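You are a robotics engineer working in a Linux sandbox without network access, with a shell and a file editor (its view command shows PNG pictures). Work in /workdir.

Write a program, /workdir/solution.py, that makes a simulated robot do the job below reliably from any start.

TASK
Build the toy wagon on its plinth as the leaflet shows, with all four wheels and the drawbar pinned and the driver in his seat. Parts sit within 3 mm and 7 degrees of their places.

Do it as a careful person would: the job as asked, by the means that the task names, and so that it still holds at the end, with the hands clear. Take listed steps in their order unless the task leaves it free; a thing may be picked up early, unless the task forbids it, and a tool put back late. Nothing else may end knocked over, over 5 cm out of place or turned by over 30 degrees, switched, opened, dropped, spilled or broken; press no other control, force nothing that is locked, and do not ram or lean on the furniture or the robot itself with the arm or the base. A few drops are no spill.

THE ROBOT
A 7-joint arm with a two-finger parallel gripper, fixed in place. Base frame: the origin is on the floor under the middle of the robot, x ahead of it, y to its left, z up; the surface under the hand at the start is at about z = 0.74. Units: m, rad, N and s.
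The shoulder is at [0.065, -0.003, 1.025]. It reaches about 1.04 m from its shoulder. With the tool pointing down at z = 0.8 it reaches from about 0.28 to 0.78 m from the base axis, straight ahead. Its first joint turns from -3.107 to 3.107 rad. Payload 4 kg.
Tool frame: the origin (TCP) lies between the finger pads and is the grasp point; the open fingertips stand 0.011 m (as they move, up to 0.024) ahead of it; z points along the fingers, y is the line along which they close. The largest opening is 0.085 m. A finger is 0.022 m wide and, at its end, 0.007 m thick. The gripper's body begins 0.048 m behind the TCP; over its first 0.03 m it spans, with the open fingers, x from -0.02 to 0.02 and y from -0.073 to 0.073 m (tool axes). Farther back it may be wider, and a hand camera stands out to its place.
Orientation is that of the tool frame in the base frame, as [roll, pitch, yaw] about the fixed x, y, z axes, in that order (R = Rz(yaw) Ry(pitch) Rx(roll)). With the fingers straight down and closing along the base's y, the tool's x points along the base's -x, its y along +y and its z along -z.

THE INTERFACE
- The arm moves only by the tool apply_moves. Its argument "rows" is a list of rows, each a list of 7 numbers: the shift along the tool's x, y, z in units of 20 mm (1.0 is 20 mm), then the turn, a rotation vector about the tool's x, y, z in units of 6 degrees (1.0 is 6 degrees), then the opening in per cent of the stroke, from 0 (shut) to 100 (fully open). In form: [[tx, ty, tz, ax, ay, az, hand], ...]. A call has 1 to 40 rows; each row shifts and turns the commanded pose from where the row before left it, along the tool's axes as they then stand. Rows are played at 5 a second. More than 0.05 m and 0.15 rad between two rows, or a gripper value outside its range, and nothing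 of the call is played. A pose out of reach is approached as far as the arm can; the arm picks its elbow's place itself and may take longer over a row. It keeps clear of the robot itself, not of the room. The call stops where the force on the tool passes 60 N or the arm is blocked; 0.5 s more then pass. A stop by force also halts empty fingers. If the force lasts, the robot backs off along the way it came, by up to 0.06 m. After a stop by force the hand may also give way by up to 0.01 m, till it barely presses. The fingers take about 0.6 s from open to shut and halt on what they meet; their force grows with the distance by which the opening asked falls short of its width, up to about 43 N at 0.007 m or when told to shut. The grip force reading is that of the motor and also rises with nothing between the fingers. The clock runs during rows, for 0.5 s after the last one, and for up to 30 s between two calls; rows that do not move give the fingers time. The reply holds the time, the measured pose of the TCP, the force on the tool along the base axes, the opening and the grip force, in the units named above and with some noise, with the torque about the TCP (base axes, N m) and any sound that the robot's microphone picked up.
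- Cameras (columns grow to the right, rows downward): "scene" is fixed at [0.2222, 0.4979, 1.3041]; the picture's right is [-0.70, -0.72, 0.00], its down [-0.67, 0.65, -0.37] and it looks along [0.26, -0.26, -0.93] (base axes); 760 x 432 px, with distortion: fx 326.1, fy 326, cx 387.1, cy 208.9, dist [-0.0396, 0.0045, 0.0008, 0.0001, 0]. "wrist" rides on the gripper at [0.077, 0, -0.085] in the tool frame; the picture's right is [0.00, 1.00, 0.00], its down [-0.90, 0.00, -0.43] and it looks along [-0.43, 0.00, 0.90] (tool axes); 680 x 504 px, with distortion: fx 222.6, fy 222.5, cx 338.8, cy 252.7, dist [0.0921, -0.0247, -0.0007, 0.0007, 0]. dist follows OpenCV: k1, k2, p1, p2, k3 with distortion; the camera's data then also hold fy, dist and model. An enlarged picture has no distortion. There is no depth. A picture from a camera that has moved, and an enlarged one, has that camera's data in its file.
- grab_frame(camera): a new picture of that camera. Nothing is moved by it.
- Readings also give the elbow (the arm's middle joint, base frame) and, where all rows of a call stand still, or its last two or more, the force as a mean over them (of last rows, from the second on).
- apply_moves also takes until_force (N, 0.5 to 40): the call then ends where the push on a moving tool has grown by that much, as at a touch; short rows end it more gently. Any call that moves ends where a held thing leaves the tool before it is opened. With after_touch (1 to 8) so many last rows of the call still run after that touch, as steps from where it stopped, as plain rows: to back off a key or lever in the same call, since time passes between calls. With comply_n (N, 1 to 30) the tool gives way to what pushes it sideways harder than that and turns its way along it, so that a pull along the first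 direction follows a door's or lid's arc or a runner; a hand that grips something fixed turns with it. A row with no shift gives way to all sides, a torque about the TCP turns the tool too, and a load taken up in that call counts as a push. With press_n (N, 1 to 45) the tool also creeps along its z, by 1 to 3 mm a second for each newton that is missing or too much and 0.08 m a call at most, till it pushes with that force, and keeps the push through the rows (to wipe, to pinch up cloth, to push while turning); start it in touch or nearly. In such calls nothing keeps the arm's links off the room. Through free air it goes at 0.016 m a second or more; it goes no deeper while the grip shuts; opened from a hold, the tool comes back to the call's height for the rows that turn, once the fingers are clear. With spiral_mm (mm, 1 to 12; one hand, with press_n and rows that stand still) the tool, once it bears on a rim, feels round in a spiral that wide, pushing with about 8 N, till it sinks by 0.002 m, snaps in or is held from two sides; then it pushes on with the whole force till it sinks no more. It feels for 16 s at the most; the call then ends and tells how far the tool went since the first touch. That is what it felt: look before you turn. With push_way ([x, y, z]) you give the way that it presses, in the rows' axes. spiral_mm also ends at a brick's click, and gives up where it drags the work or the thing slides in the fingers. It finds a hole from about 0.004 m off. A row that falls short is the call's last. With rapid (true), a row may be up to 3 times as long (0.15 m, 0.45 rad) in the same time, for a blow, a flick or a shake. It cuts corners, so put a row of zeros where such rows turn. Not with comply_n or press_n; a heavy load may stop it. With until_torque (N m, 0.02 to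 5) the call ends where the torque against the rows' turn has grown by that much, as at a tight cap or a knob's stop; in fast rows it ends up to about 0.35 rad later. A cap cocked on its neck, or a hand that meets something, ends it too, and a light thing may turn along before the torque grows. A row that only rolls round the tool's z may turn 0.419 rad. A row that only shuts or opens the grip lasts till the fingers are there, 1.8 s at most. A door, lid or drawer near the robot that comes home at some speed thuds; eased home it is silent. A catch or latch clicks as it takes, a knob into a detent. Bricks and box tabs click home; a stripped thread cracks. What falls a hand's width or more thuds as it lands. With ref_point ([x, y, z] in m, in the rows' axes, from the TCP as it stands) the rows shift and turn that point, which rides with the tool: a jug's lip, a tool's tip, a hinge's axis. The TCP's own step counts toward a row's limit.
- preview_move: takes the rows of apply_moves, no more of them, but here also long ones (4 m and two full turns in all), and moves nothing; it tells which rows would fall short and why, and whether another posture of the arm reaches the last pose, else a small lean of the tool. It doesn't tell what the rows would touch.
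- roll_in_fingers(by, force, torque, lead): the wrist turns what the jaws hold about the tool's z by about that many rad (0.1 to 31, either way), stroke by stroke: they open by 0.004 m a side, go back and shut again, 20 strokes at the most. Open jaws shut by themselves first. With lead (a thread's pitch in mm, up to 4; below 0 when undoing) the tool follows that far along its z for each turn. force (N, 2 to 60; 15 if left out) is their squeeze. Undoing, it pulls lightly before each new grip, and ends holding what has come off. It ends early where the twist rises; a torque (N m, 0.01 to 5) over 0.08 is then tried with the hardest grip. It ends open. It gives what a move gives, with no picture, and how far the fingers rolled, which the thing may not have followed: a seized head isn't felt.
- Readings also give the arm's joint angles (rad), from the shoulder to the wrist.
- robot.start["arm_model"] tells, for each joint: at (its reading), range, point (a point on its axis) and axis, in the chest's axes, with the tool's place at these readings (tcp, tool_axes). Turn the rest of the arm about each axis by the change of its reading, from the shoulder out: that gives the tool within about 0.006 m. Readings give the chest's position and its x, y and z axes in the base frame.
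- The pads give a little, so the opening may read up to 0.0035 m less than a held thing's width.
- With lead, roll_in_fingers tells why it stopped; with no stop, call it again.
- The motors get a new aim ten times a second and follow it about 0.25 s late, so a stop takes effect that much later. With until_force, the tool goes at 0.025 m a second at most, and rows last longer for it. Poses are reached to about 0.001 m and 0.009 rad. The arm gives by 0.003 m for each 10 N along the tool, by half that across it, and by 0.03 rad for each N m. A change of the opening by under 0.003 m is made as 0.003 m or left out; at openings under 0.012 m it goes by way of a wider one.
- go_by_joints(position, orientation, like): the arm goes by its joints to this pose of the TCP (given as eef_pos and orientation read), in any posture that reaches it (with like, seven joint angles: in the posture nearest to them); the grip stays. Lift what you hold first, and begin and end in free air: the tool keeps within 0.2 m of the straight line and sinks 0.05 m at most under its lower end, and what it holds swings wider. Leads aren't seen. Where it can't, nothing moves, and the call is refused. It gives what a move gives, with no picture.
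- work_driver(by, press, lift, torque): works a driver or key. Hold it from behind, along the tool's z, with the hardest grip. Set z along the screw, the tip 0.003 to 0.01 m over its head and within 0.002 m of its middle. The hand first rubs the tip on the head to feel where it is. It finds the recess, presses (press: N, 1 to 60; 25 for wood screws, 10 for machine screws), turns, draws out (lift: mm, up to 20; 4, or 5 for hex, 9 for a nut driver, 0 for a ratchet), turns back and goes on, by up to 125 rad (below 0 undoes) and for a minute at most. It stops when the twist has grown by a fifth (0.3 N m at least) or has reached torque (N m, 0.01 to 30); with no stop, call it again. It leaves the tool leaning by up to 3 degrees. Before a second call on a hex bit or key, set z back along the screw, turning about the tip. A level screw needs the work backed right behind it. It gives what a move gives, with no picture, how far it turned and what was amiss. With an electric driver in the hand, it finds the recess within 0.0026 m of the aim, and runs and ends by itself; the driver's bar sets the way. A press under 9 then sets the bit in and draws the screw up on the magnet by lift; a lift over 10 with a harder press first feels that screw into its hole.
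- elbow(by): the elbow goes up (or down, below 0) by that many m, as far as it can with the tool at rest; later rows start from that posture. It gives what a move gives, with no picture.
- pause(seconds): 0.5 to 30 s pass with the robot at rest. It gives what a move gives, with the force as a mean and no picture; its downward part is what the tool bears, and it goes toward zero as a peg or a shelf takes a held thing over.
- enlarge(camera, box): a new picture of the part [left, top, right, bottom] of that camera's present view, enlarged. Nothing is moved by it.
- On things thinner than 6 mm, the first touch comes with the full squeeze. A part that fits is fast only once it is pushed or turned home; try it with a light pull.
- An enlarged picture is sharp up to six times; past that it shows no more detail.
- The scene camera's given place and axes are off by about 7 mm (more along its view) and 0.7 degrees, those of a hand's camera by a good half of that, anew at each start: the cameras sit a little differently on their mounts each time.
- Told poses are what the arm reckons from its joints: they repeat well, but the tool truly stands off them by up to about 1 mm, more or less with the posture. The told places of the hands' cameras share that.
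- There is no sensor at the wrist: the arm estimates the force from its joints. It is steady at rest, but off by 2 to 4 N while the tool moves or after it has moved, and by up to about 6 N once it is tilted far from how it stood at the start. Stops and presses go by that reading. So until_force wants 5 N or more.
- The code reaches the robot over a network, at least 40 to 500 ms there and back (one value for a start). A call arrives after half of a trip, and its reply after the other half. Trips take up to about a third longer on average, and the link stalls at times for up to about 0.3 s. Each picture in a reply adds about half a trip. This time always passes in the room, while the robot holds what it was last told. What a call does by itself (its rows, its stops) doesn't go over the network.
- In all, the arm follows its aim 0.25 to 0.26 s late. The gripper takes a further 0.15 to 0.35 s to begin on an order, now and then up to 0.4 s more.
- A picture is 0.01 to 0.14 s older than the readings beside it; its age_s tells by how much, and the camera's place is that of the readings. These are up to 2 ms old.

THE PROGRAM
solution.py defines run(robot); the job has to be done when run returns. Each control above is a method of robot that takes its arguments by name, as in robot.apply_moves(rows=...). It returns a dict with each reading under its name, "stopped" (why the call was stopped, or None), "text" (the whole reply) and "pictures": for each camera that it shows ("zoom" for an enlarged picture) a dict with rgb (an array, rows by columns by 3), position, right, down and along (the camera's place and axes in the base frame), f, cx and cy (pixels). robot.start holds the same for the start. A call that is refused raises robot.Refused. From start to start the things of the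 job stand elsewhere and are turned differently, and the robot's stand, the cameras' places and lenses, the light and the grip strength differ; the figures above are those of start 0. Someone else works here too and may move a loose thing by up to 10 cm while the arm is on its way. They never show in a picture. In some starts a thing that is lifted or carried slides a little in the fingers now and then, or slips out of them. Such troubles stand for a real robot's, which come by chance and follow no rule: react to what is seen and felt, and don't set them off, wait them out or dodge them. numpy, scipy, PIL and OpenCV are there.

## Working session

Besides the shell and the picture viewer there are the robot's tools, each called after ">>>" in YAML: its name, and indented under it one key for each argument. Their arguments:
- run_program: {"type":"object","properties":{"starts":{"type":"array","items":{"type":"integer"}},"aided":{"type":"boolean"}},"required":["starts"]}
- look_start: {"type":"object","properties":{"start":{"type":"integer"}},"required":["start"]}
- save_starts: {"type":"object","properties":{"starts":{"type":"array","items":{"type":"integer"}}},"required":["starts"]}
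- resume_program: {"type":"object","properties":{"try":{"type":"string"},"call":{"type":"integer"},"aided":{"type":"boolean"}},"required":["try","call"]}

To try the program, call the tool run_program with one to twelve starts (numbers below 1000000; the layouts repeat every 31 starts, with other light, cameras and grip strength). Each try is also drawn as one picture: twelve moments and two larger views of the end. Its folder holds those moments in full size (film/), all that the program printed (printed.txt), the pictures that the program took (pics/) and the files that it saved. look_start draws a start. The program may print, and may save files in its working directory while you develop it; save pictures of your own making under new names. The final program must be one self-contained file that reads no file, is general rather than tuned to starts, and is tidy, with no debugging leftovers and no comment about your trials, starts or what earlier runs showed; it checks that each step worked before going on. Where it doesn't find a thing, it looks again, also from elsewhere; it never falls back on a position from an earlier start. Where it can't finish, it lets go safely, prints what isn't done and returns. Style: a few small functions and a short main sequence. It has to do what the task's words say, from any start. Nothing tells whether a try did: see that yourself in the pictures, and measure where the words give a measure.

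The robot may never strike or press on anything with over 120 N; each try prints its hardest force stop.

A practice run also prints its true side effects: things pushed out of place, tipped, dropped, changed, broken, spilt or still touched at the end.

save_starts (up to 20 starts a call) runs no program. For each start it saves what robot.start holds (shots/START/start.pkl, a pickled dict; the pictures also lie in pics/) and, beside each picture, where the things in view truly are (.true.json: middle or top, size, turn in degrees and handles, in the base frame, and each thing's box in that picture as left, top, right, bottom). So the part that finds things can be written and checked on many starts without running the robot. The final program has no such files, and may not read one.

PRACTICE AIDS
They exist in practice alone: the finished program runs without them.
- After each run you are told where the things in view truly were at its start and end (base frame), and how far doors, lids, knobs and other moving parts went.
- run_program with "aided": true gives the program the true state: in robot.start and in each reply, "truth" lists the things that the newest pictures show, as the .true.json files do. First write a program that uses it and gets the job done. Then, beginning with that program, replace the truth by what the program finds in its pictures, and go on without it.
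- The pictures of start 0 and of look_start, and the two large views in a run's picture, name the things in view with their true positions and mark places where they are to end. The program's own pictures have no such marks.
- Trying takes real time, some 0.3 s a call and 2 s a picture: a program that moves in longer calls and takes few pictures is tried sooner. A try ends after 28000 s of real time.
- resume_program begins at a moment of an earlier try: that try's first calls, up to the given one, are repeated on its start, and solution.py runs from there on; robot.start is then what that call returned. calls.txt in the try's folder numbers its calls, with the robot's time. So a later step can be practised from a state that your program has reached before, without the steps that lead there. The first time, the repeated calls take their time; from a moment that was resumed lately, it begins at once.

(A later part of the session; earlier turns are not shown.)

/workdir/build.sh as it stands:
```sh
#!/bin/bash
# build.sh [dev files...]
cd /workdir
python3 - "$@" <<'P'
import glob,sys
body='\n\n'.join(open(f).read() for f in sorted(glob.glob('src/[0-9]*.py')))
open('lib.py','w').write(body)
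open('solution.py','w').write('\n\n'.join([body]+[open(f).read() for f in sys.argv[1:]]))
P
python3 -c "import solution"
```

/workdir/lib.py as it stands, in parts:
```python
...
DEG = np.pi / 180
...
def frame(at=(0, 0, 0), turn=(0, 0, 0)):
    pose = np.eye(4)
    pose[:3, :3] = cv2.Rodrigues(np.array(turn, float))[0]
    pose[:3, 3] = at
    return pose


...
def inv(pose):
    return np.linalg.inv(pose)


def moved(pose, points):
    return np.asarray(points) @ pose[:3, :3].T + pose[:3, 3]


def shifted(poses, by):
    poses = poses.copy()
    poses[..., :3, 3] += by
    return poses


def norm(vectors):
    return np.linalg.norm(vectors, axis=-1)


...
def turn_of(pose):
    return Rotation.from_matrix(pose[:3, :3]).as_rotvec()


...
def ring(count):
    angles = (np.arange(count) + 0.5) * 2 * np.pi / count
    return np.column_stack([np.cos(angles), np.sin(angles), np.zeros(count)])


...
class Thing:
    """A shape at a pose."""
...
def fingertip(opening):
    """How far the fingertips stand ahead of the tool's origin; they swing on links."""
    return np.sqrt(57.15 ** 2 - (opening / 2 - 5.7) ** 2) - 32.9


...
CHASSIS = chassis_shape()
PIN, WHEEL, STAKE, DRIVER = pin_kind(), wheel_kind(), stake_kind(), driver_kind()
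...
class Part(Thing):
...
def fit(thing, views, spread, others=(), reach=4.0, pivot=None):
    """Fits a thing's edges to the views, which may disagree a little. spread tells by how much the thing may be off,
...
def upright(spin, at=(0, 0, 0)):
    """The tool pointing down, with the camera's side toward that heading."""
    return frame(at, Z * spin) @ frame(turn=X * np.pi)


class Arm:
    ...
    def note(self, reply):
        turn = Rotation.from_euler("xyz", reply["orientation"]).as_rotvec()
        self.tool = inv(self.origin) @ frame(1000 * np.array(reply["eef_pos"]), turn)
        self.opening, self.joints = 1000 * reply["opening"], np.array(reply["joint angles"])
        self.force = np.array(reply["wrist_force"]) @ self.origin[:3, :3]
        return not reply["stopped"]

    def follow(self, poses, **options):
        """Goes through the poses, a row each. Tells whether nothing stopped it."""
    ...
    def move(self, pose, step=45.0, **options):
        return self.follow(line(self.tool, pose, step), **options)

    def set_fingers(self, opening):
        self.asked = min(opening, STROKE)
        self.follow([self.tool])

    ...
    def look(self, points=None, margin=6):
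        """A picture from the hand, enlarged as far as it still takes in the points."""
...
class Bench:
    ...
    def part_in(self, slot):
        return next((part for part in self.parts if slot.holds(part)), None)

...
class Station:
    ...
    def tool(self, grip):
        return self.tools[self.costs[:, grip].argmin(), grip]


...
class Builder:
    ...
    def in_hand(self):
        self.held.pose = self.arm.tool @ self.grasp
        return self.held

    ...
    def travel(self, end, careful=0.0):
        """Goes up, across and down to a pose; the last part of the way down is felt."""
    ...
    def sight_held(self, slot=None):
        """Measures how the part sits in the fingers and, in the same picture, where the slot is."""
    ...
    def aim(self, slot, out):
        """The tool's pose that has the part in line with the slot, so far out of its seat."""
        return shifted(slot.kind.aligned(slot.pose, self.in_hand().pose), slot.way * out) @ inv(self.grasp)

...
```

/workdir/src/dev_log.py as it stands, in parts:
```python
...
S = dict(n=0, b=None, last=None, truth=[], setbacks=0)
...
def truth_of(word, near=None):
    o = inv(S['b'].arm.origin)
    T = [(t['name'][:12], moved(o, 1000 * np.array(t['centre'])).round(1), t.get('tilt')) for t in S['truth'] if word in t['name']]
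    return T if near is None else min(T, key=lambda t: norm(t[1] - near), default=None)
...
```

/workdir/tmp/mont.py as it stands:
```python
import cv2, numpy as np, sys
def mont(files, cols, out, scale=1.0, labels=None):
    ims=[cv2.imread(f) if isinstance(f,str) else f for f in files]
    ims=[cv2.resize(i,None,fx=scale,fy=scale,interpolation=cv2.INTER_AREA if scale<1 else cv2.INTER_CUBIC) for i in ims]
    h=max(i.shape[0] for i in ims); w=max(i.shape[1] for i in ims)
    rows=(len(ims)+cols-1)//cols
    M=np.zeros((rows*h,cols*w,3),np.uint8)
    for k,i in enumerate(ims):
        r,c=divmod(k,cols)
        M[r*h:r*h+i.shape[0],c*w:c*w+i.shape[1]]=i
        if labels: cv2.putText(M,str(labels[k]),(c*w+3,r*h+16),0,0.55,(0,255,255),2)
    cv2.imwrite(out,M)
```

```bash
cd /workdir
cat > src/dev_x.py <<'E'
RESUME = ('012_start28', 103)
def EXPERIMENT(B):
    arm = B.arm
    slot = B.bench.places[6]
    for k in range(4): B.bench.parts += [Part(WHEEL, B.bench.places[k].pose)] * (not B.bench.part_in(B.bench.places[k]))
    p = B.aim(slot, 70); c = frame(slot.pose[:3, 3])
    B.travel(c @ frame(turn=Z * np.pi) @ inv(c) @ p)
    B.sight_held(slot); arm.move(B.aim(slot, 33)); B.sight_held(slot); arm.move(B.aim(slot, 31))
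    t0 = arm.tool.copy()
    def err(): return (B.in_hand().pose - slot.pose)[:3, 3]
    def path(P, **kw):
        arm.note(arm.robot.apply_moves(rows=[[*(d @ t0[:3, :3] / 20), 0, 0, 0, 0] for d in np.diff(np.vstack([0 * Z, P]), axis=0)], **kw))
    def shift(d, step=5, **kw):
        n = int(np.ceil(norm(d) / step)); path([d * (k + 1) / n for k in range(n)], **kw)
    def roll():
        v = arm.look(CHASSIS.corners)
        pose, sc = fit(Thing(CHASSIS, frame()), [v], (1, 1, 1, 5, 1, 0.5), [*B.bench.parts, B.in_hand()], 5, frame((0, 42, -40)))
        return (turn_of(pose) / DEG).round(1), round(sc, 2)
    print('  ', roll())
    for off in ((0, 0), (0.5, 0), (-0.5, 0), (0, 0.6), (0, -0.6)):
        shift(np.r_[off, 31] - err()); shift(np.r_[off, 29] - err()); shift(np.r_[off, 27] - err()); a = err()
        shift((20.5 - a[2]) * Z, 0.5); b = err(); f = arm.force
        arm.look(slot.pose[:3, 3] + 26 * Z + ring(8) * 5)
        print('  ', off, a, b, f.round(1), roll())
        shift((33 - err()[2]) * Z, 2)
    B.sight_held(slot)
E
./build.sh src/dev_log.py src/dev_x.py
```

```text
(no output)
```

>>> resume_program:
  try: "012_start28"
  call: 103

```text
start 28: the program ran to its end; ended at 255 s after 43 calls; force stops 0; side effects: wagon pin3 is still touched; picture: runs/016_start28/film.png
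truly, at the start (base frame, m): wooden linchpin middle [0.316, 0.502, 0.759], turned -105.0 degrees; wooden linchpin middle [0.719, 0.206, 0.759], turned -160.0 degrees; wooden linchpin middle [0.662, 0.157, 0.759], turned -128.0 degrees; wagon wheel middle [0.237, 0.526, 0.783], turned 46.0 degrees; wagon wheel middle [0.299, 0.59, 0.783], turned 46.0 degrees; wagon wheel middle [0.517, 0.255, 0.783], turned 46.0 degrees; wagon wheel middle [0.58, 0.319, 0.783], turned 46.0 degrees; turned stake middle [0.137, 0.638, 0.789], turned -44.0 degrees; turned stake middle [0.169, 0.607, 0.789], turned -44.0 degrees; turned stake middle [0.2, 0.639, 0.789], turned -44.0 degrees; side rail middle [0.629, 0.264, 0.757], turned 168.0 degrees; side rail middle [0.533, 0.043, 0.757], turned 48.0 degrees; drawbar middle [0.28, 0.31, 0.757], turned 158.0 degrees; wagon seat middle [0.414, 0.149, 0.773], turned 169.0 degrees; toy driver middle [0.358, 0.263, 0.778], turned 96.0 degrees; wagon chassis middle [0.412, 0.427, 0.795], turned -44.0 degrees
truly, at the end (base frame, m): wooden linchpin middle [0.276, 0.658, 0.759], turned -13.0 degrees; wooden linchpin middle [0.315, 0.499, 0.759], turned -105.0 degrees; wooden linchpin middle [0.315, 0.435, 0.819], turned 100.0 degrees; wagon wheel middle [0.327, 0.424, 0.792], turned 83.0 degrees; wagon wheel middle [0.412, 0.514, 0.792], turned 83.0 degrees; wagon wheel middle [0.413, 0.34, 0.786], turned -171.0 degrees; wagon wheel middle [0.499, 0.43, 0.786], turned -172.0 degrees; turned stake middle [0.137, 0.638, 0.789], turned -44.0 degrees; turned stake middle [0.169, 0.607, 0.789], turned -44.0 degrees; side rail middle [0.629, 0.264, 0.757], turned 168.0 degrees; side rail middle [0.533, 0.043, 0.757], turned 48.0 degrees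; drawbar middle [0.28, 0.31, 0.757], turned 158.0 degrees; wagon seat middle [0.414, 0.149, 0.773], turned 169.0 degrees; toy driver middle [0.358, 0.263, 0.778], turned 96.0 degrees; wagon chassis middle [0.413, 0.426, 0.797], turned -44.0 degrees; grey jig board middle [0.371, 0.384, 0.765], turned -44.0 degrees
 | 43 calls 123s cpu 2s
```

```bash
cd /workdir && grep -v stopped runs/016_start28/log.txt; ls runs/016_start28/pics | grep zoom.png | tr '\n' ' '
```

```text
 106    in hand [-0.5  0.6  0.3] [-0.4 -0.4  0.4] 0.9 1
 106    host [ 0.4 -0.3  0.5] 0.25 1.0
 108    in hand [ 0.6 -0.2 -0.6] [ 0.2  0.1 -0.1] 0.91 1
 108    host [ 0.2 -0.1  0.5] 0.13 1.0
 110    (array([0.2, 0. , 0.2]), np.float64(0.97))
 116    (0, 0) [-0.35  0.37 27.38] [ 0.49  0.61 22.6 ] [-0.8  0.9  5.2] (array([-1.1,  0.1,  0.1]), np.float64(0.96))
 123    (0.5, 0) [ 0.49  0.56 26.29] [ 0.13  0.21 22.69] [-1.3  0.9  5.2] (array([-0.8,  0.1,  0. ]), np.float64(0.95))
 130    (-0.5, 0) [-0.55 -0.38 27.37] [-0.79  0.21 22.7 ] [-0.3  0.5  5.6] (array([-0.9,  0.1,  0.1]), np.float64(0.97))
 137    (0, 0.6) [-0.15  0.75 27.07] [-0.21  1.13 23.19] [0.  0.6 4.8] (array([-0. ,  0.1, -0.2]), np.float64(0.97))
 144    (0, -0.6) [-0.23 -0.33 27.52] [ 0.44 -1.05 22.72] [-1.5  2.7  5. ] (array([ 0. ,  0.1, -0. ]), np.float64(0.95))
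 146    in hand [-0.7  0.2  0.7] [1.  2.  0.4] 0.86 1
 146    host [-0.  -2.1  0.6] 0.09 0.67
128_zoom.png 131_zoom.png 133_zoom.png 135_zoom.png 141_zoom.png 142_zoom.png 149_zoom.png 150_zoom.png 156_zoom.png 157_zoom.png 164_zoom.png 165_zoom.png 171_zoom.png 173_zoom.png 175_zoom.png 
```

```bash
cd /workdir && python3 -c "
import sys,cv2,numpy as np; sys.path.insert(0,'tmp')
from mont import mont
d='runs/016_start28/pics/'
g=lambda i:np.clip(255*(i/255.*1.5)**0.7,0,255).astype(np.uint8)
A=[cv2.resize(g(cv2.imread(d+f'{n}_zoom.png')[126:378,170:510]),None,fx=2,fy=2,interpolation=cv2.INTER_CUBIC) for n in (141,156,171)]+[g(cv2.imread(d+f'{n}_zoom.png')) for n in (133,173,175)]
mont(A,3,'tmp/a.png',0.7)"
```

```text
(no output)
```

View /workdir/tmp/a.png

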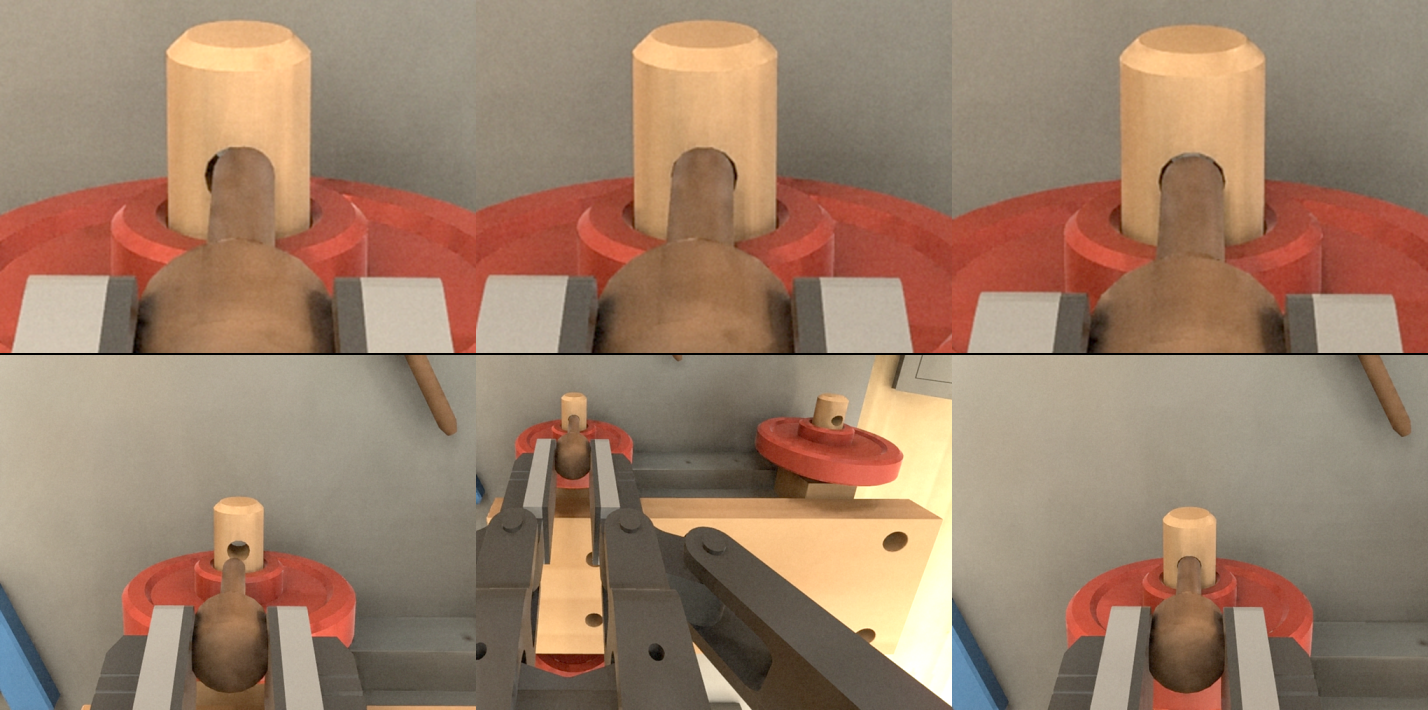

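```bash
cd /workdir
cat > src/dev_x.py <<'E'
RESUME = ('016_start28', 110)
def EXPERIMENT(B):
    arm = B.arm
    slot = B.bench.places[6]
    t0 = arm.tool.copy()
    def err(): return (B.in_hand().pose - slot.pose)[:3, 3]
    def path(P, **kw):
        arm.note(arm.robot.apply_moves(rows=[[*(d @ t0[:3, :3] / 20), 0, 0, 0, 0] for d in np.diff(np.vstack([0 * Z, P]), axis=0)], **kw))
    def shift(d, step=5, **kw):
        n = int(np.ceil(norm(d) / step)); path([d * (k + 1) / n for k in range(n)], **kw)
    ch = Thing(CHASSIS, frame())
    def roll():
        v = arm.look(CHASSIS.corners)
        ch.pose, sc = fit(ch, [v], (1, 1, 1, 5, 1, 0.5), [*B.bench.parts, B.in_hand()], 5, frame((0, 42, -40)))
        return (turn_of(ch.pose) / DEG).round(1), 'rel', (moved(inv(ch.pose @ slot.local), B.in_hand().pose[:3, 3])).round(1), float(round(sc, 2))
    off = (0, 0)
    shift(np.r_[off, 29] - err()); shift(np.r_[off, 27] - err()); shift(np.r_[off, 25] - err())
    for k in range(12):
        shift(-2 * Z, 0.5); b = err(); f = arm.force
        print('  ', 23 - 2 * k, b, f.round(1), *roll(), truth_of('pin', slot.pose[:3, 3])[1:])
        if f[2] > 25: break
E
./build.sh src/dev_log.py src/dev_x.py
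```

```text
(no output)
```

>>> resume_program:
  try: "016_start28"
  call: 110
  aided: true

```text
start 28: the program ran to its end; ended at 237 s after 28 calls; force stops 0; side effects: wagon pin3 is still touched; wagon wheel1 is still touched; picture: runs/017_start28/film.png
truly, at the start (base frame, m): wooden linchpin middle [0.316, 0.502, 0.759], turned -105.0 degrees; wooden linchpin middle [0.719, 0.206, 0.759], turned -160.0 degrees; wooden linchpin middle [0.662, 0.157, 0.759], turned -128.0 degrees; wagon wheel middle [0.237, 0.526, 0.783], turned 46.0 degrees; wagon wheel middle [0.299, 0.59, 0.783], turned 46.0 degrees; wagon wheel middle [0.517, 0.255, 0.783], turned 46.0 degrees; wagon wheel middle [0.58, 0.319, 0.783], turned 46.0 degrees; turned stake middle [0.137, 0.638, 0.789], turned -44.0 degrees; turned stake middle [0.169, 0.607, 0.789], turned -44.0 degrees; turned stake middle [0.2, 0.639, 0.789], turned -44.0 degrees; side rail middle [0.629, 0.264, 0.757], turned 168.0 degrees; side rail middle [0.533, 0.043, 0.757], turned 48.0 degrees; drawbar middle [0.28, 0.31, 0.757], turned 158.0 degrees; wagon seat middle [0.414, 0.149, 0.773], turned 169.0 degrees; toy driver middle [0.358, 0.263, 0.778], turned 96.0 degrees; wagon chassis middle [0.412, 0.427, 0.795], turned -44.0 degrees
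truly, at the end (base frame, m): wooden linchpin middle [0.316, 0.499, 0.759], turned -105.0 degrees; wooden linchpin middle [0.312, 0.438, 0.799], turned 98.0 degrees; wagon wheel middle [0.325, 0.425, 0.781], turned -34.0 degrees; wagon wheel middle [0.41, 0.516, 0.781], turned -30.0 degrees; wagon wheel middle [0.408, 0.346, 0.819], turned -59.0 degrees; wagon wheel middle [0.494, 0.435, 0.819], turned -57.0 degrees; turned stake middle [0.137, 0.638, 0.789], turned -44.0 degrees; turned stake middle [0.169, 0.607, 0.789], turned -44.0 degrees; side rail middle [0.629, 0.264, 0.757], turned 168.0 degrees; side rail middle [0.533, 0.043, 0.757], turned 48.0 degrees; drawbar middle [0.28, 0.31, 0.757], turned 158.0 degrees; wagon seat middle [0.414, 0.149, 0.773], turned 169.0 degrees; toy driver middle [0.358, 0.263, 0.778], turned 96.0 degrees; wagon chassis middle [0.408, 0.432, 0.808], turned -44.0 degrees; grey jig board middle [0.371, 0.384, 0.765], turned -44.0 degrees; toy wagon leaflet middle [0.363, 0.793, 0.873], turned -44.0 degrees
 | 28 calls 61s cpu 2s
```

```bash
cd /workdir && d=$(ls -d runs/* | tail -1); echo $d; grep -v stopped $d/log.txt | sed 's/array//g'
```

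```text
runs/017_start28
 116    23 [ 0.38  0.47 24.51] [-0.5  1.8  1.4] [0.1 0.1 0.1] rel [ 0.4  0.4 24.5] 0.96 (([-62.5,  76.9,  -0.9]), 1)
 118    21 [ 0.26 -0.08 23.09] [-0.6  0.2  4.7] [-0.3  0.1  0.2] rel [ 0.2 -0.  23.2] 0.98 (([-62.5,  76.9,  -1.9]), 1)
 120    19 [ 0.46  0.25 21.91] [-0.6  0.4  5.4] [-1.6  0.1  0.1] rel [ 0.4 -0.1 22.9] 0.96 (([-62.5,  76.9,  -2.9]), 1)
 122    17 [ 0.38  0.44 20.22] [-0.2  0.8  6.7] [-3.1  0.1 -0.1] rel [ 0.3 -0.2 22.1] 0.97 (([-62.5,  76.9,  -4.9]), 1)
 124    15 [ 0.65  0.15 19.12] [-0.8  1.   7.9] [-3.6  0.1 -0.1] rel [ 0.4 -0.3 21.4] 0.98 (([-62.5,  76.9,  -5.9]), 1)
 126    13 [ 0.51  0.15 17.42] [-0.9  0.2  9.9] [-5.4  0.1 -0.1] rel [ 0.4 -0.2 20.6] 0.97 (([-62.5,  76.9,  -7.9]), 1)
 128    11 [ 0.73  0.36 16.12] [-0.8  0.8 10. ] [-7.2  0.1 -0.1] rel [ 0.5 -0.1 20.5] 0.97 (([-61.8,  77.5,  -8.9]), 2)
 130    9 [ 0.66  0.29 14.72] [-0.8  0.6 11.8] [-9.3  0.1 -0.1] rel [ 0.5  0.1 20.4] 0.97 (([-61.8,  77.5, -10.9]), 2)
 132    7 [ 0.73  2.33 11.53] [0.8 4.8 8.5] [-14.7   0.1  -0.1] rel [ 0.4  2.1 20.7] 0.97 (([-61.8,  79. , -13.9]), 1)
 134    5 [ 0.73  3.1  10.34] [ 1.   4.9 10.8] [-16.2   0.1  -0.1] rel [ 0.6  2.8 20.7] 0.93 (([-61.8,  79. , -14.9]), 2)
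 136    3 [0.88 4.   9.25] [ 0.2  6.6 12.8] [-17.8   0.1  -0. ] rel [ 0.7  3.7 20.9] 0.93 (([-62.5,  79.7, -15.9]), 3)
 138    1 [0.95 4.16 9.04] [-0.6  5.9 15.4] [-18.2   0.1  -0.1] rel [ 0.7  3.7 21. ] 0.93 (([-62.5,  79.7, -15.9]), 4)
```

```bash
cd /workdir && python3 - <<'E'
s=open('src/dev_x.py').read()
i=s.index('    for k in range(12):')
s=s[:i]+'''    shift(-1.5 * Z, 0.5)
    for k in range(5):
        c = frame(B.in_hand().pose[:3, 3]); left = min(err()[2] + 0.3, 6); e = err() * (1, 1, 0)
        P = [c @ frame(-(Z * left + e) * (i + 1) / 40, Z * 0.14 * (1, 2, 1, 0, -1, -2, -1, 0)[i % 8]) @ inv(c) @ arm.tool for i in range(40)]
        arm.follow(P); b = err(); f = arm.force
        print('  ', k, b, f.round(1), *roll(), truth_of('pin', slot.pose[:3, 3])[1:])
        if f[2] > 8 or b[2] < 0.5: break
'''
open('src/dev_x.py','w').write(s)
E
./build.sh src/dev_log.py src/dev_x.py
```

```text
(no output)
```

>>> resume_program:
  try: "016_start28"
  call: 110
  aided: true

```text
start 28: the program ran to its end; ended at 245 s after 11 calls; force stops 0; side effects: wagon pin3 is still touched; wagon wheel1 is still touched; picture: runs/018_start28/film.png
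truly, at the start (base frame, m): wooden linchpin middle [0.316, 0.502, 0.759], turned -105.0 degrees; wooden linchpin middle [0.719, 0.206, 0.759], turned -160.0 degrees; wooden linchpin middle [0.662, 0.157, 0.759], turned -128.0 degrees; wagon wheel middle [0.237, 0.526, 0.783], turned 46.0 degrees; wagon wheel middle [0.299, 0.59, 0.783], turned 46.0 degrees; wagon wheel middle [0.517, 0.255, 0.783], turned 46.0 degrees; wagon wheel middle [0.58, 0.319, 0.783], turned 46.0 degrees; turned stake middle [0.137, 0.638, 0.789], turned -44.0 degrees; turned stake middle [0.169, 0.607, 0.789], turned -44.0 degrees; turned stake middle [0.2, 0.639, 0.789], turned -44.0 degrees; side rail middle [0.629, 0.264, 0.757], turned 168.0 degrees; side rail middle [0.533, 0.043, 0.757], turned 48.0 degrees; drawbar middle [0.28, 0.31, 0.757], turned 158.0 degrees; wagon seat middle [0.414, 0.149, 0.773], turned 169.0 degrees; toy driver middle [0.358, 0.263, 0.778], turned 96.0 degrees; wagon chassis middle [0.412, 0.427, 0.795], turned -44.0 degrees
truly, at the end (base frame, m): wooden linchpin middle [0.315, 0.499, 0.759], turned -105.0 degrees; wooden linchpin middle [0.313, 0.437, 0.802], turned 101.0 degrees; wagon wheel middle [0.326, 0.424, 0.785], turned -19.0 degrees; wagon wheel middle [0.411, 0.514, 0.785], turned -1.0 degrees; wagon wheel middle [0.412, 0.341, 0.794], turned -87.0 degrees; wagon wheel middle [0.498, 0.43, 0.794], turned -87.0 degrees; turned stake middle [0.137, 0.638, 0.789], turned -44.0 degrees; turned stake middle [0.169, 0.607, 0.789], turned -44.0 degrees; side rail middle [0.629, 0.264, 0.757], turned 168.0 degrees; side rail middle [0.533, 0.043, 0.757], turned 48.0 degrees; drawbar middle [0.28, 0.31, 0.757], turned 158.0 degrees; wagon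 seat middle [0.414, 0.149, 0.773], turned 169.0 degrees; toy driver middle [0.358, 0.263, 0.778], turned 96.0 degrees; wagon chassis middle [0.412, 0.428, 0.798], turned -44.0 degrees; grey jig board middle [0.371, 0.384, 0.765], turned -44.0 degrees; toy wagon leaflet middle [0.363, 0.793, 0.873], turned -44.0 degrees
 | 11 calls 88s cpu 1s
```

```bash
cd /workdir && d=$(ls -d runs/* | tail -1); echo $d; grep -v stopped $d/log.txt | sed 's/array//g'
```

```text
runs/018_start28
 117    0 [ 0.26  0.93 19.72] [ 0.2 -0.2  3.6] [-1.   0.1 -0.1] rel [ 0.3  0.4 20. ] 0.96 (([-62.5,  78.3,  -5.9]), 0)
 119    1 [ 0.24  0.96 14.61] [-1.3  1.4  5.7] [-1.6  0.1 -0.2] rel [ 0.2  0.6 15.4] 0.96 (([-63.2,  77.6, -10.9]), 1)
 121    2 [ 1.66  2.11 12.43] [-0.4  4.  11.6] [-4.3  0.1 -0.1] rel [ 1.4  1.9 15.1] 0.96 (([-62.5,  78.3, -12.9]), 4)
```

```bash
cd /workdir
python3 - <<'E'
s=open('src/dev_x.py').read().replace("('016_start28', 110)","('018_start28', 117)")
i=s.index('    off = (0, 0)')
s=s[:i]+'''    arm.set_fingers(26); arm.move(shifted(arm.tool, 25 * Z)); pin = Part(PIN, shifted(slot.pose, 20 * Z))
    tool = upright(np.pi / 2, slot.pose[:3, 3] + (0, 6, 20 + 35 + fingertip(14)))
    arm.move(shifted(tool, 25 * Z)); print('  ', roll())
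    v = arm.look(pin.corners); pin.pose, sc = fit(pin, [v], (.4, .4, 3, 2, 2, 2), [], 3); print('  ', (pin.pose - slot.pose)[:3, 3], pin.pose[:3, 2] / DEG, sc)
    arm.move(shifted(tool, 8 * Z), 5); arm.move(tool, 2); arm.set_fingers(0); B.grasp = inv(arm.tool) @ pin.pose
    B.sight_held(); feed = 3
    for k in range(12):
        c = frame(B.in_hand().pose[:3, 3]); e = err() * (1, 1, 0)
        P = [c @ frame(-(Z * feed + e) * (i + 1) / 32, Z * 0.145 * (1, 2, 1, 0, -1, -2, -1, 0)[i % 8]) @ inv(c) @ arm.tool for i in range(32)]
        arm.follow(P); b = err(); f = arm.force; r = roll()
        print('  ', round(feed, 1), b, f.round(1), *r, truth_of('pin', slot.pose[:3, 3])[1:], S['last']['ft_torque'])
        feed = min(3 + 1.2 * (r[0][0] + 0.8), r[2][2] + 1)
        if f[2] > 10 or r[2][2] < 0.3: break
    B.sight_held()
'''
open('src/dev_x.py','w').write(s)
E
./build.sh src/dev_log.py src/dev_x.py
```

```text
(no output)
```

>>> resume_program:
  try: "018_start28"
  call: 117
  aided: true

```text
start 28: the program ran to its end; ended at 244 s after 12 calls; force stops 0; side effects: wagon pin3 is still touched; picture: runs/019_start28/film.png
truly, at the start (base frame, m): wooden linchpin middle [0.316, 0.502, 0.759], turned -105.0 degrees; wooden linchpin middle [0.719, 0.206, 0.759], turned -160.0 degrees; wooden linchpin middle [0.662, 0.157, 0.759], turned -128.0 degrees; wagon wheel middle [0.237, 0.526, 0.783], turned 46.0 degrees; wagon wheel middle [0.299, 0.59, 0.783], turned 46.0 degrees; wagon wheel middle [0.517, 0.255, 0.783], turned 46.0 degrees; wagon wheel middle [0.58, 0.319, 0.783], turned 46.0 degrees; turned stake middle [0.137, 0.638, 0.789], turned -44.0 degrees; turned stake middle [0.169, 0.607, 0.789], turned -44.0 degrees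; turned stake middle [0.2, 0.639, 0.789], turned -44.0 degrees; side rail middle [0.629, 0.264, 0.757], turned 168.0 degrees; side rail middle [0.533, 0.043, 0.757], turned 48.0 degrees; drawbar middle [0.28, 0.31, 0.757], turned 158.0 degrees; wagon seat middle [0.414, 0.149, 0.773], turned 169.0 degrees; toy driver middle [0.358, 0.263, 0.778], turned 96.0 degrees; wagon chassis middle [0.412, 0.427, 0.795], turned -44.0 degrees
truly, at the end (base frame, m): wooden linchpin middle [0.316, 0.499, 0.759], turned -105.0 degrees; wooden linchpin middle [0.314, 0.436, 0.808], turned 96.0 degrees; wagon wheel middle [0.326, 0.424, 0.787], turned 46.0 degrees; wagon wheel middle [0.412, 0.514, 0.787], turned 46.0 degrees; wagon wheel middle [0.413, 0.341, 0.787], turned -134.0 degrees; wagon wheel middle [0.499, 0.43, 0.787], turned -134.0 degrees; turned stake middle [0.137, 0.638, 0.789], turned -44.0 degrees; turned stake middle [0.169, 0.607, 0.789], turned -44.0 degrees; side rail middle [0.629, 0.264, 0.757], turned 168.0 degrees; side rail middle [0.533, 0.043, 0.757], turned 48.0 degrees; drawbar middle [0.28, 0.31, 0.757], turned 158.0 degrees; wagon seat middle [0.414, 0.149, 0.773], turned 169.0 degrees; toy driver middle [0.358, 0.263, 0.778], turned 96.0 degrees; wagon chassis middle [0.413, 0.427, 0.795], turned -44.0 degrees; grey jig board middle [0.371, 0.384, 0.765], turned -44.0 degrees; toy wagon leaflet middle [0.363, 0.793, 0.873], turned -44.0 degrees
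129:CRASH Traceback (most recent call last):
  File "solution.py", line 1550, in run
    if RESUME: (EXPERIMENT or build)(restore(Spy(), *RESUME))
               ~~~~~~~~~~~~~~~~~~~~~^^^^^^^^^^^^^^^^^^^^^^^^^
  File "solution.py", line 1585, in EXPERIMENT
    print('  ', round(feed, 1), b, f.round(1), *r, truth_of('pin', slot.pose[:3, 3])[1:], S['last']['ft_torque'])
                                                                                          ~~~~~~~~~^^^^^^^^^^^^^
KeyError: 'ft_torque'
 | 12 calls 33s cpu 1s
```

```bash
cd /workdir && d=$(ls -d runs/* | tail -1); echo $d; grep -v stopped $d/log.txt | sed 's/array//g'
```

```text
runs/019_start28
 122    (([ 0.2,  0. , -0. ]), 'rel', ([ 1.7,  5.2, 46.6]), 0.95)
 123    [ 0.13 -1.13 20.5 ] [-0.54  3.45 57.19] 0.9112903225806451
 127    in hand [ 0.2  0.6 -0.3] [ 1.2  2.1 -0.4] 0.87 1
 129 CRASH Traceback (most recent call last):
  File "solution.py", line 1550, in run
    if RESUME: (EXPERIMENT or build)(restore(Spy(), *RESUME))
               ~~~~~~~~~~~~~~~~~~~~~^^^^^^^^^^^^^^^^^^^^^^^^^
  File "solution.py", line 1585, in EXPERIMENT
    print('  ', round(feed, 1), b, f.round(1), *r, truth_of('pin', slot.pose[:3, 3])[1:], S['last']['ft_torque'])
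                                                                                          ~~~~~~~~~^^^^^^^^^^^^^
KeyError: 'ft_torque'
```

```bash
cd /workdir && sed -i "s/, S\['last'\]\['ft_torque'\])/)/; s/(.4, .4, 3, 2, 2, 2)/(.2, .2, 3, .2, .2, .2)/; s/    B.sight_held(); feed = 3/    feed = 3/" src/dev_x.py && ./build.sh src/dev_log.py src/dev_x.py
```

```text
(no output)
```

>>> resume_program:
  try: "018_start28"
  call: 117
  aided: true

```text
start 28: the program ran to its end; ended at 288 s after 24 calls; force stops 0; side effects: wagon pin3 is still touched; picture: runs/020_start28/film.png
truly, at the start (base frame, m): wooden linchpin middle [0.316, 0.502, 0.759], turned -105.0 degrees; wooden linchpin middle [0.719, 0.206, 0.759], turned -160.0 degrees; wooden linchpin middle [0.662, 0.157, 0.759], turned -128.0 degrees; wagon wheel middle [0.237, 0.526, 0.783], turned 46.0 degrees; wagon wheel middle [0.299, 0.59, 0.783], turned 46.0 degrees; wagon wheel middle [0.517, 0.255, 0.783], turned 46.0 degrees; wagon wheel middle [0.58, 0.319, 0.783], turned 46.0 degrees; turned stake middle [0.137, 0.638, 0.789], turned -44.0 degrees; turned stake middle [0.169, 0.607, 0.789], turned -44.0 degrees; turned stake middle [0.2, 0.639, 0.789], turned -44.0 degrees; side rail middle [0.629, 0.264, 0.757], turned 168.0 degrees; side rail middle [0.533, 0.043, 0.757], turned 48.0 degrees; drawbar middle [0.28, 0.31, 0.757], turned 158.0 degrees; wagon seat middle [0.414, 0.149, 0.773], turned 169.0 degrees; toy driver middle [0.358, 0.263, 0.778], turned 96.0 degrees; wagon chassis middle [0.412, 0.427, 0.795], turned -44.0 degrees
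truly, at the end (base frame, m): wooden linchpin middle [0.315, 0.499, 0.759], turned -105.0 degrees; wooden linchpin middle [0.314, 0.437, 0.789], turned 97.0 degrees; wagon wheel middle [0.326, 0.425, 0.786], turned 6.0 degrees; wagon wheel middle [0.412, 0.515, 0.786], turned 16.0 degrees; wagon wheel middle [0.413, 0.341, 0.791], turned -104.0 degrees; wagon wheel middle [0.499, 0.43, 0.791], turned -104.0 degrees; turned stake middle [0.137, 0.638, 0.789], turned -44.0 degrees; turned stake middle [0.169, 0.607, 0.789], turned -44.0 degrees; side rail middle [0.629, 0.264, 0.757], turned 168.0 degrees; side rail middle [0.533, 0.043, 0.757], turned 48.0 degrees; drawbar middle [0.28, 0.31, 0.757], turned 158.0 degrees; wagon seat middle [0.414, 0.149, 0.773], turned 169.0 degrees; toy driver middle [0.358, 0.263, 0.778], turned 96.0 degrees; wagon chassis middle [0.412, 0.428, 0.797], turned -44.0 degrees; grey jig board middle [0.371, 0.384, 0.765], turned -44.0 degrees; toy wagon leaflet middle [0.363, 0.793, 0.873], turned -44.0 degrees
 | 24 calls 138s cpu 1s
```

```bash
cd /workdir && d=$(ls -d runs/* | tail -1); echo $d; grep -v stopped $d/log.txt | sed 's/array//g'
```

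```text
runs/020_start28
 122    (([ 0.2,  0. , -0. ]), 'rel', ([ 1.9,  4.8, 46.9]), 0.97)
 123    [-0.12  0.25 19.17] [-0.59  0.05 57.29] 0.8492063492063492
 128    3 [-0.06  0.02 17.36] [-0.1  1.2  4.4] [-0.  0.  0.] rel [-0.3 -0.3 17.5] 0.96 (([-62.5,  76.9,  -6.9]), 0)
 130    4.0 [-0.14 -0.61 14.26] [0.9 0.5 3.8] [-0.1  0.   0. ] rel [-0.1 -0.5 14.5] 0.95 (([-62.5,  76.9,  -9.9]), 0)
 132    3.8 [ 0.29  0.19 11.07] [-1.1 -0.8  5.5] [-0.8  0.  -0.1] rel [-0.2 -0.  11.8] 0.96 (([-61.8,  77.5, -12.9]), 1)
 134    3.0 [0.18 0.46 7.67] [0.1 0.9 3. ] [-1.5 -0.  -0.1] rel [-0.1  0.   8.9] 0.97 (([-61.8,  77.5, -16.9]), 1)
 136    2.2 [ 0.2  -0.51  5.54] [-1.   1.7  5.1] [-0.1 -0.  -0.1] rel [-0.1 -0.6  5.8] 0.96 (([-62.5,  76.9, -18.9]), 1)
 138    3.8 [ 0.38 -0.44  1.68] [0.7 0.7 3.7] [-1.8  0.  -0.2] rel [-0.1 -0.2  2.6] 0.95 (([-61.8,  77.5, -22.9]), 1)
 140    1.8 [ 0.21 -0.03 -1.73] [-1.5  1.   3.8] [-2.3 -0.  -0.3] rel [-0.3  0.1 -0.2] 0.96 (([-61.8,  77.5, -25.9]), 1)
 141    in hand [-0.5  1.2 -0.2] [ 2.6  2.4 -0.8] 0.83 1
```

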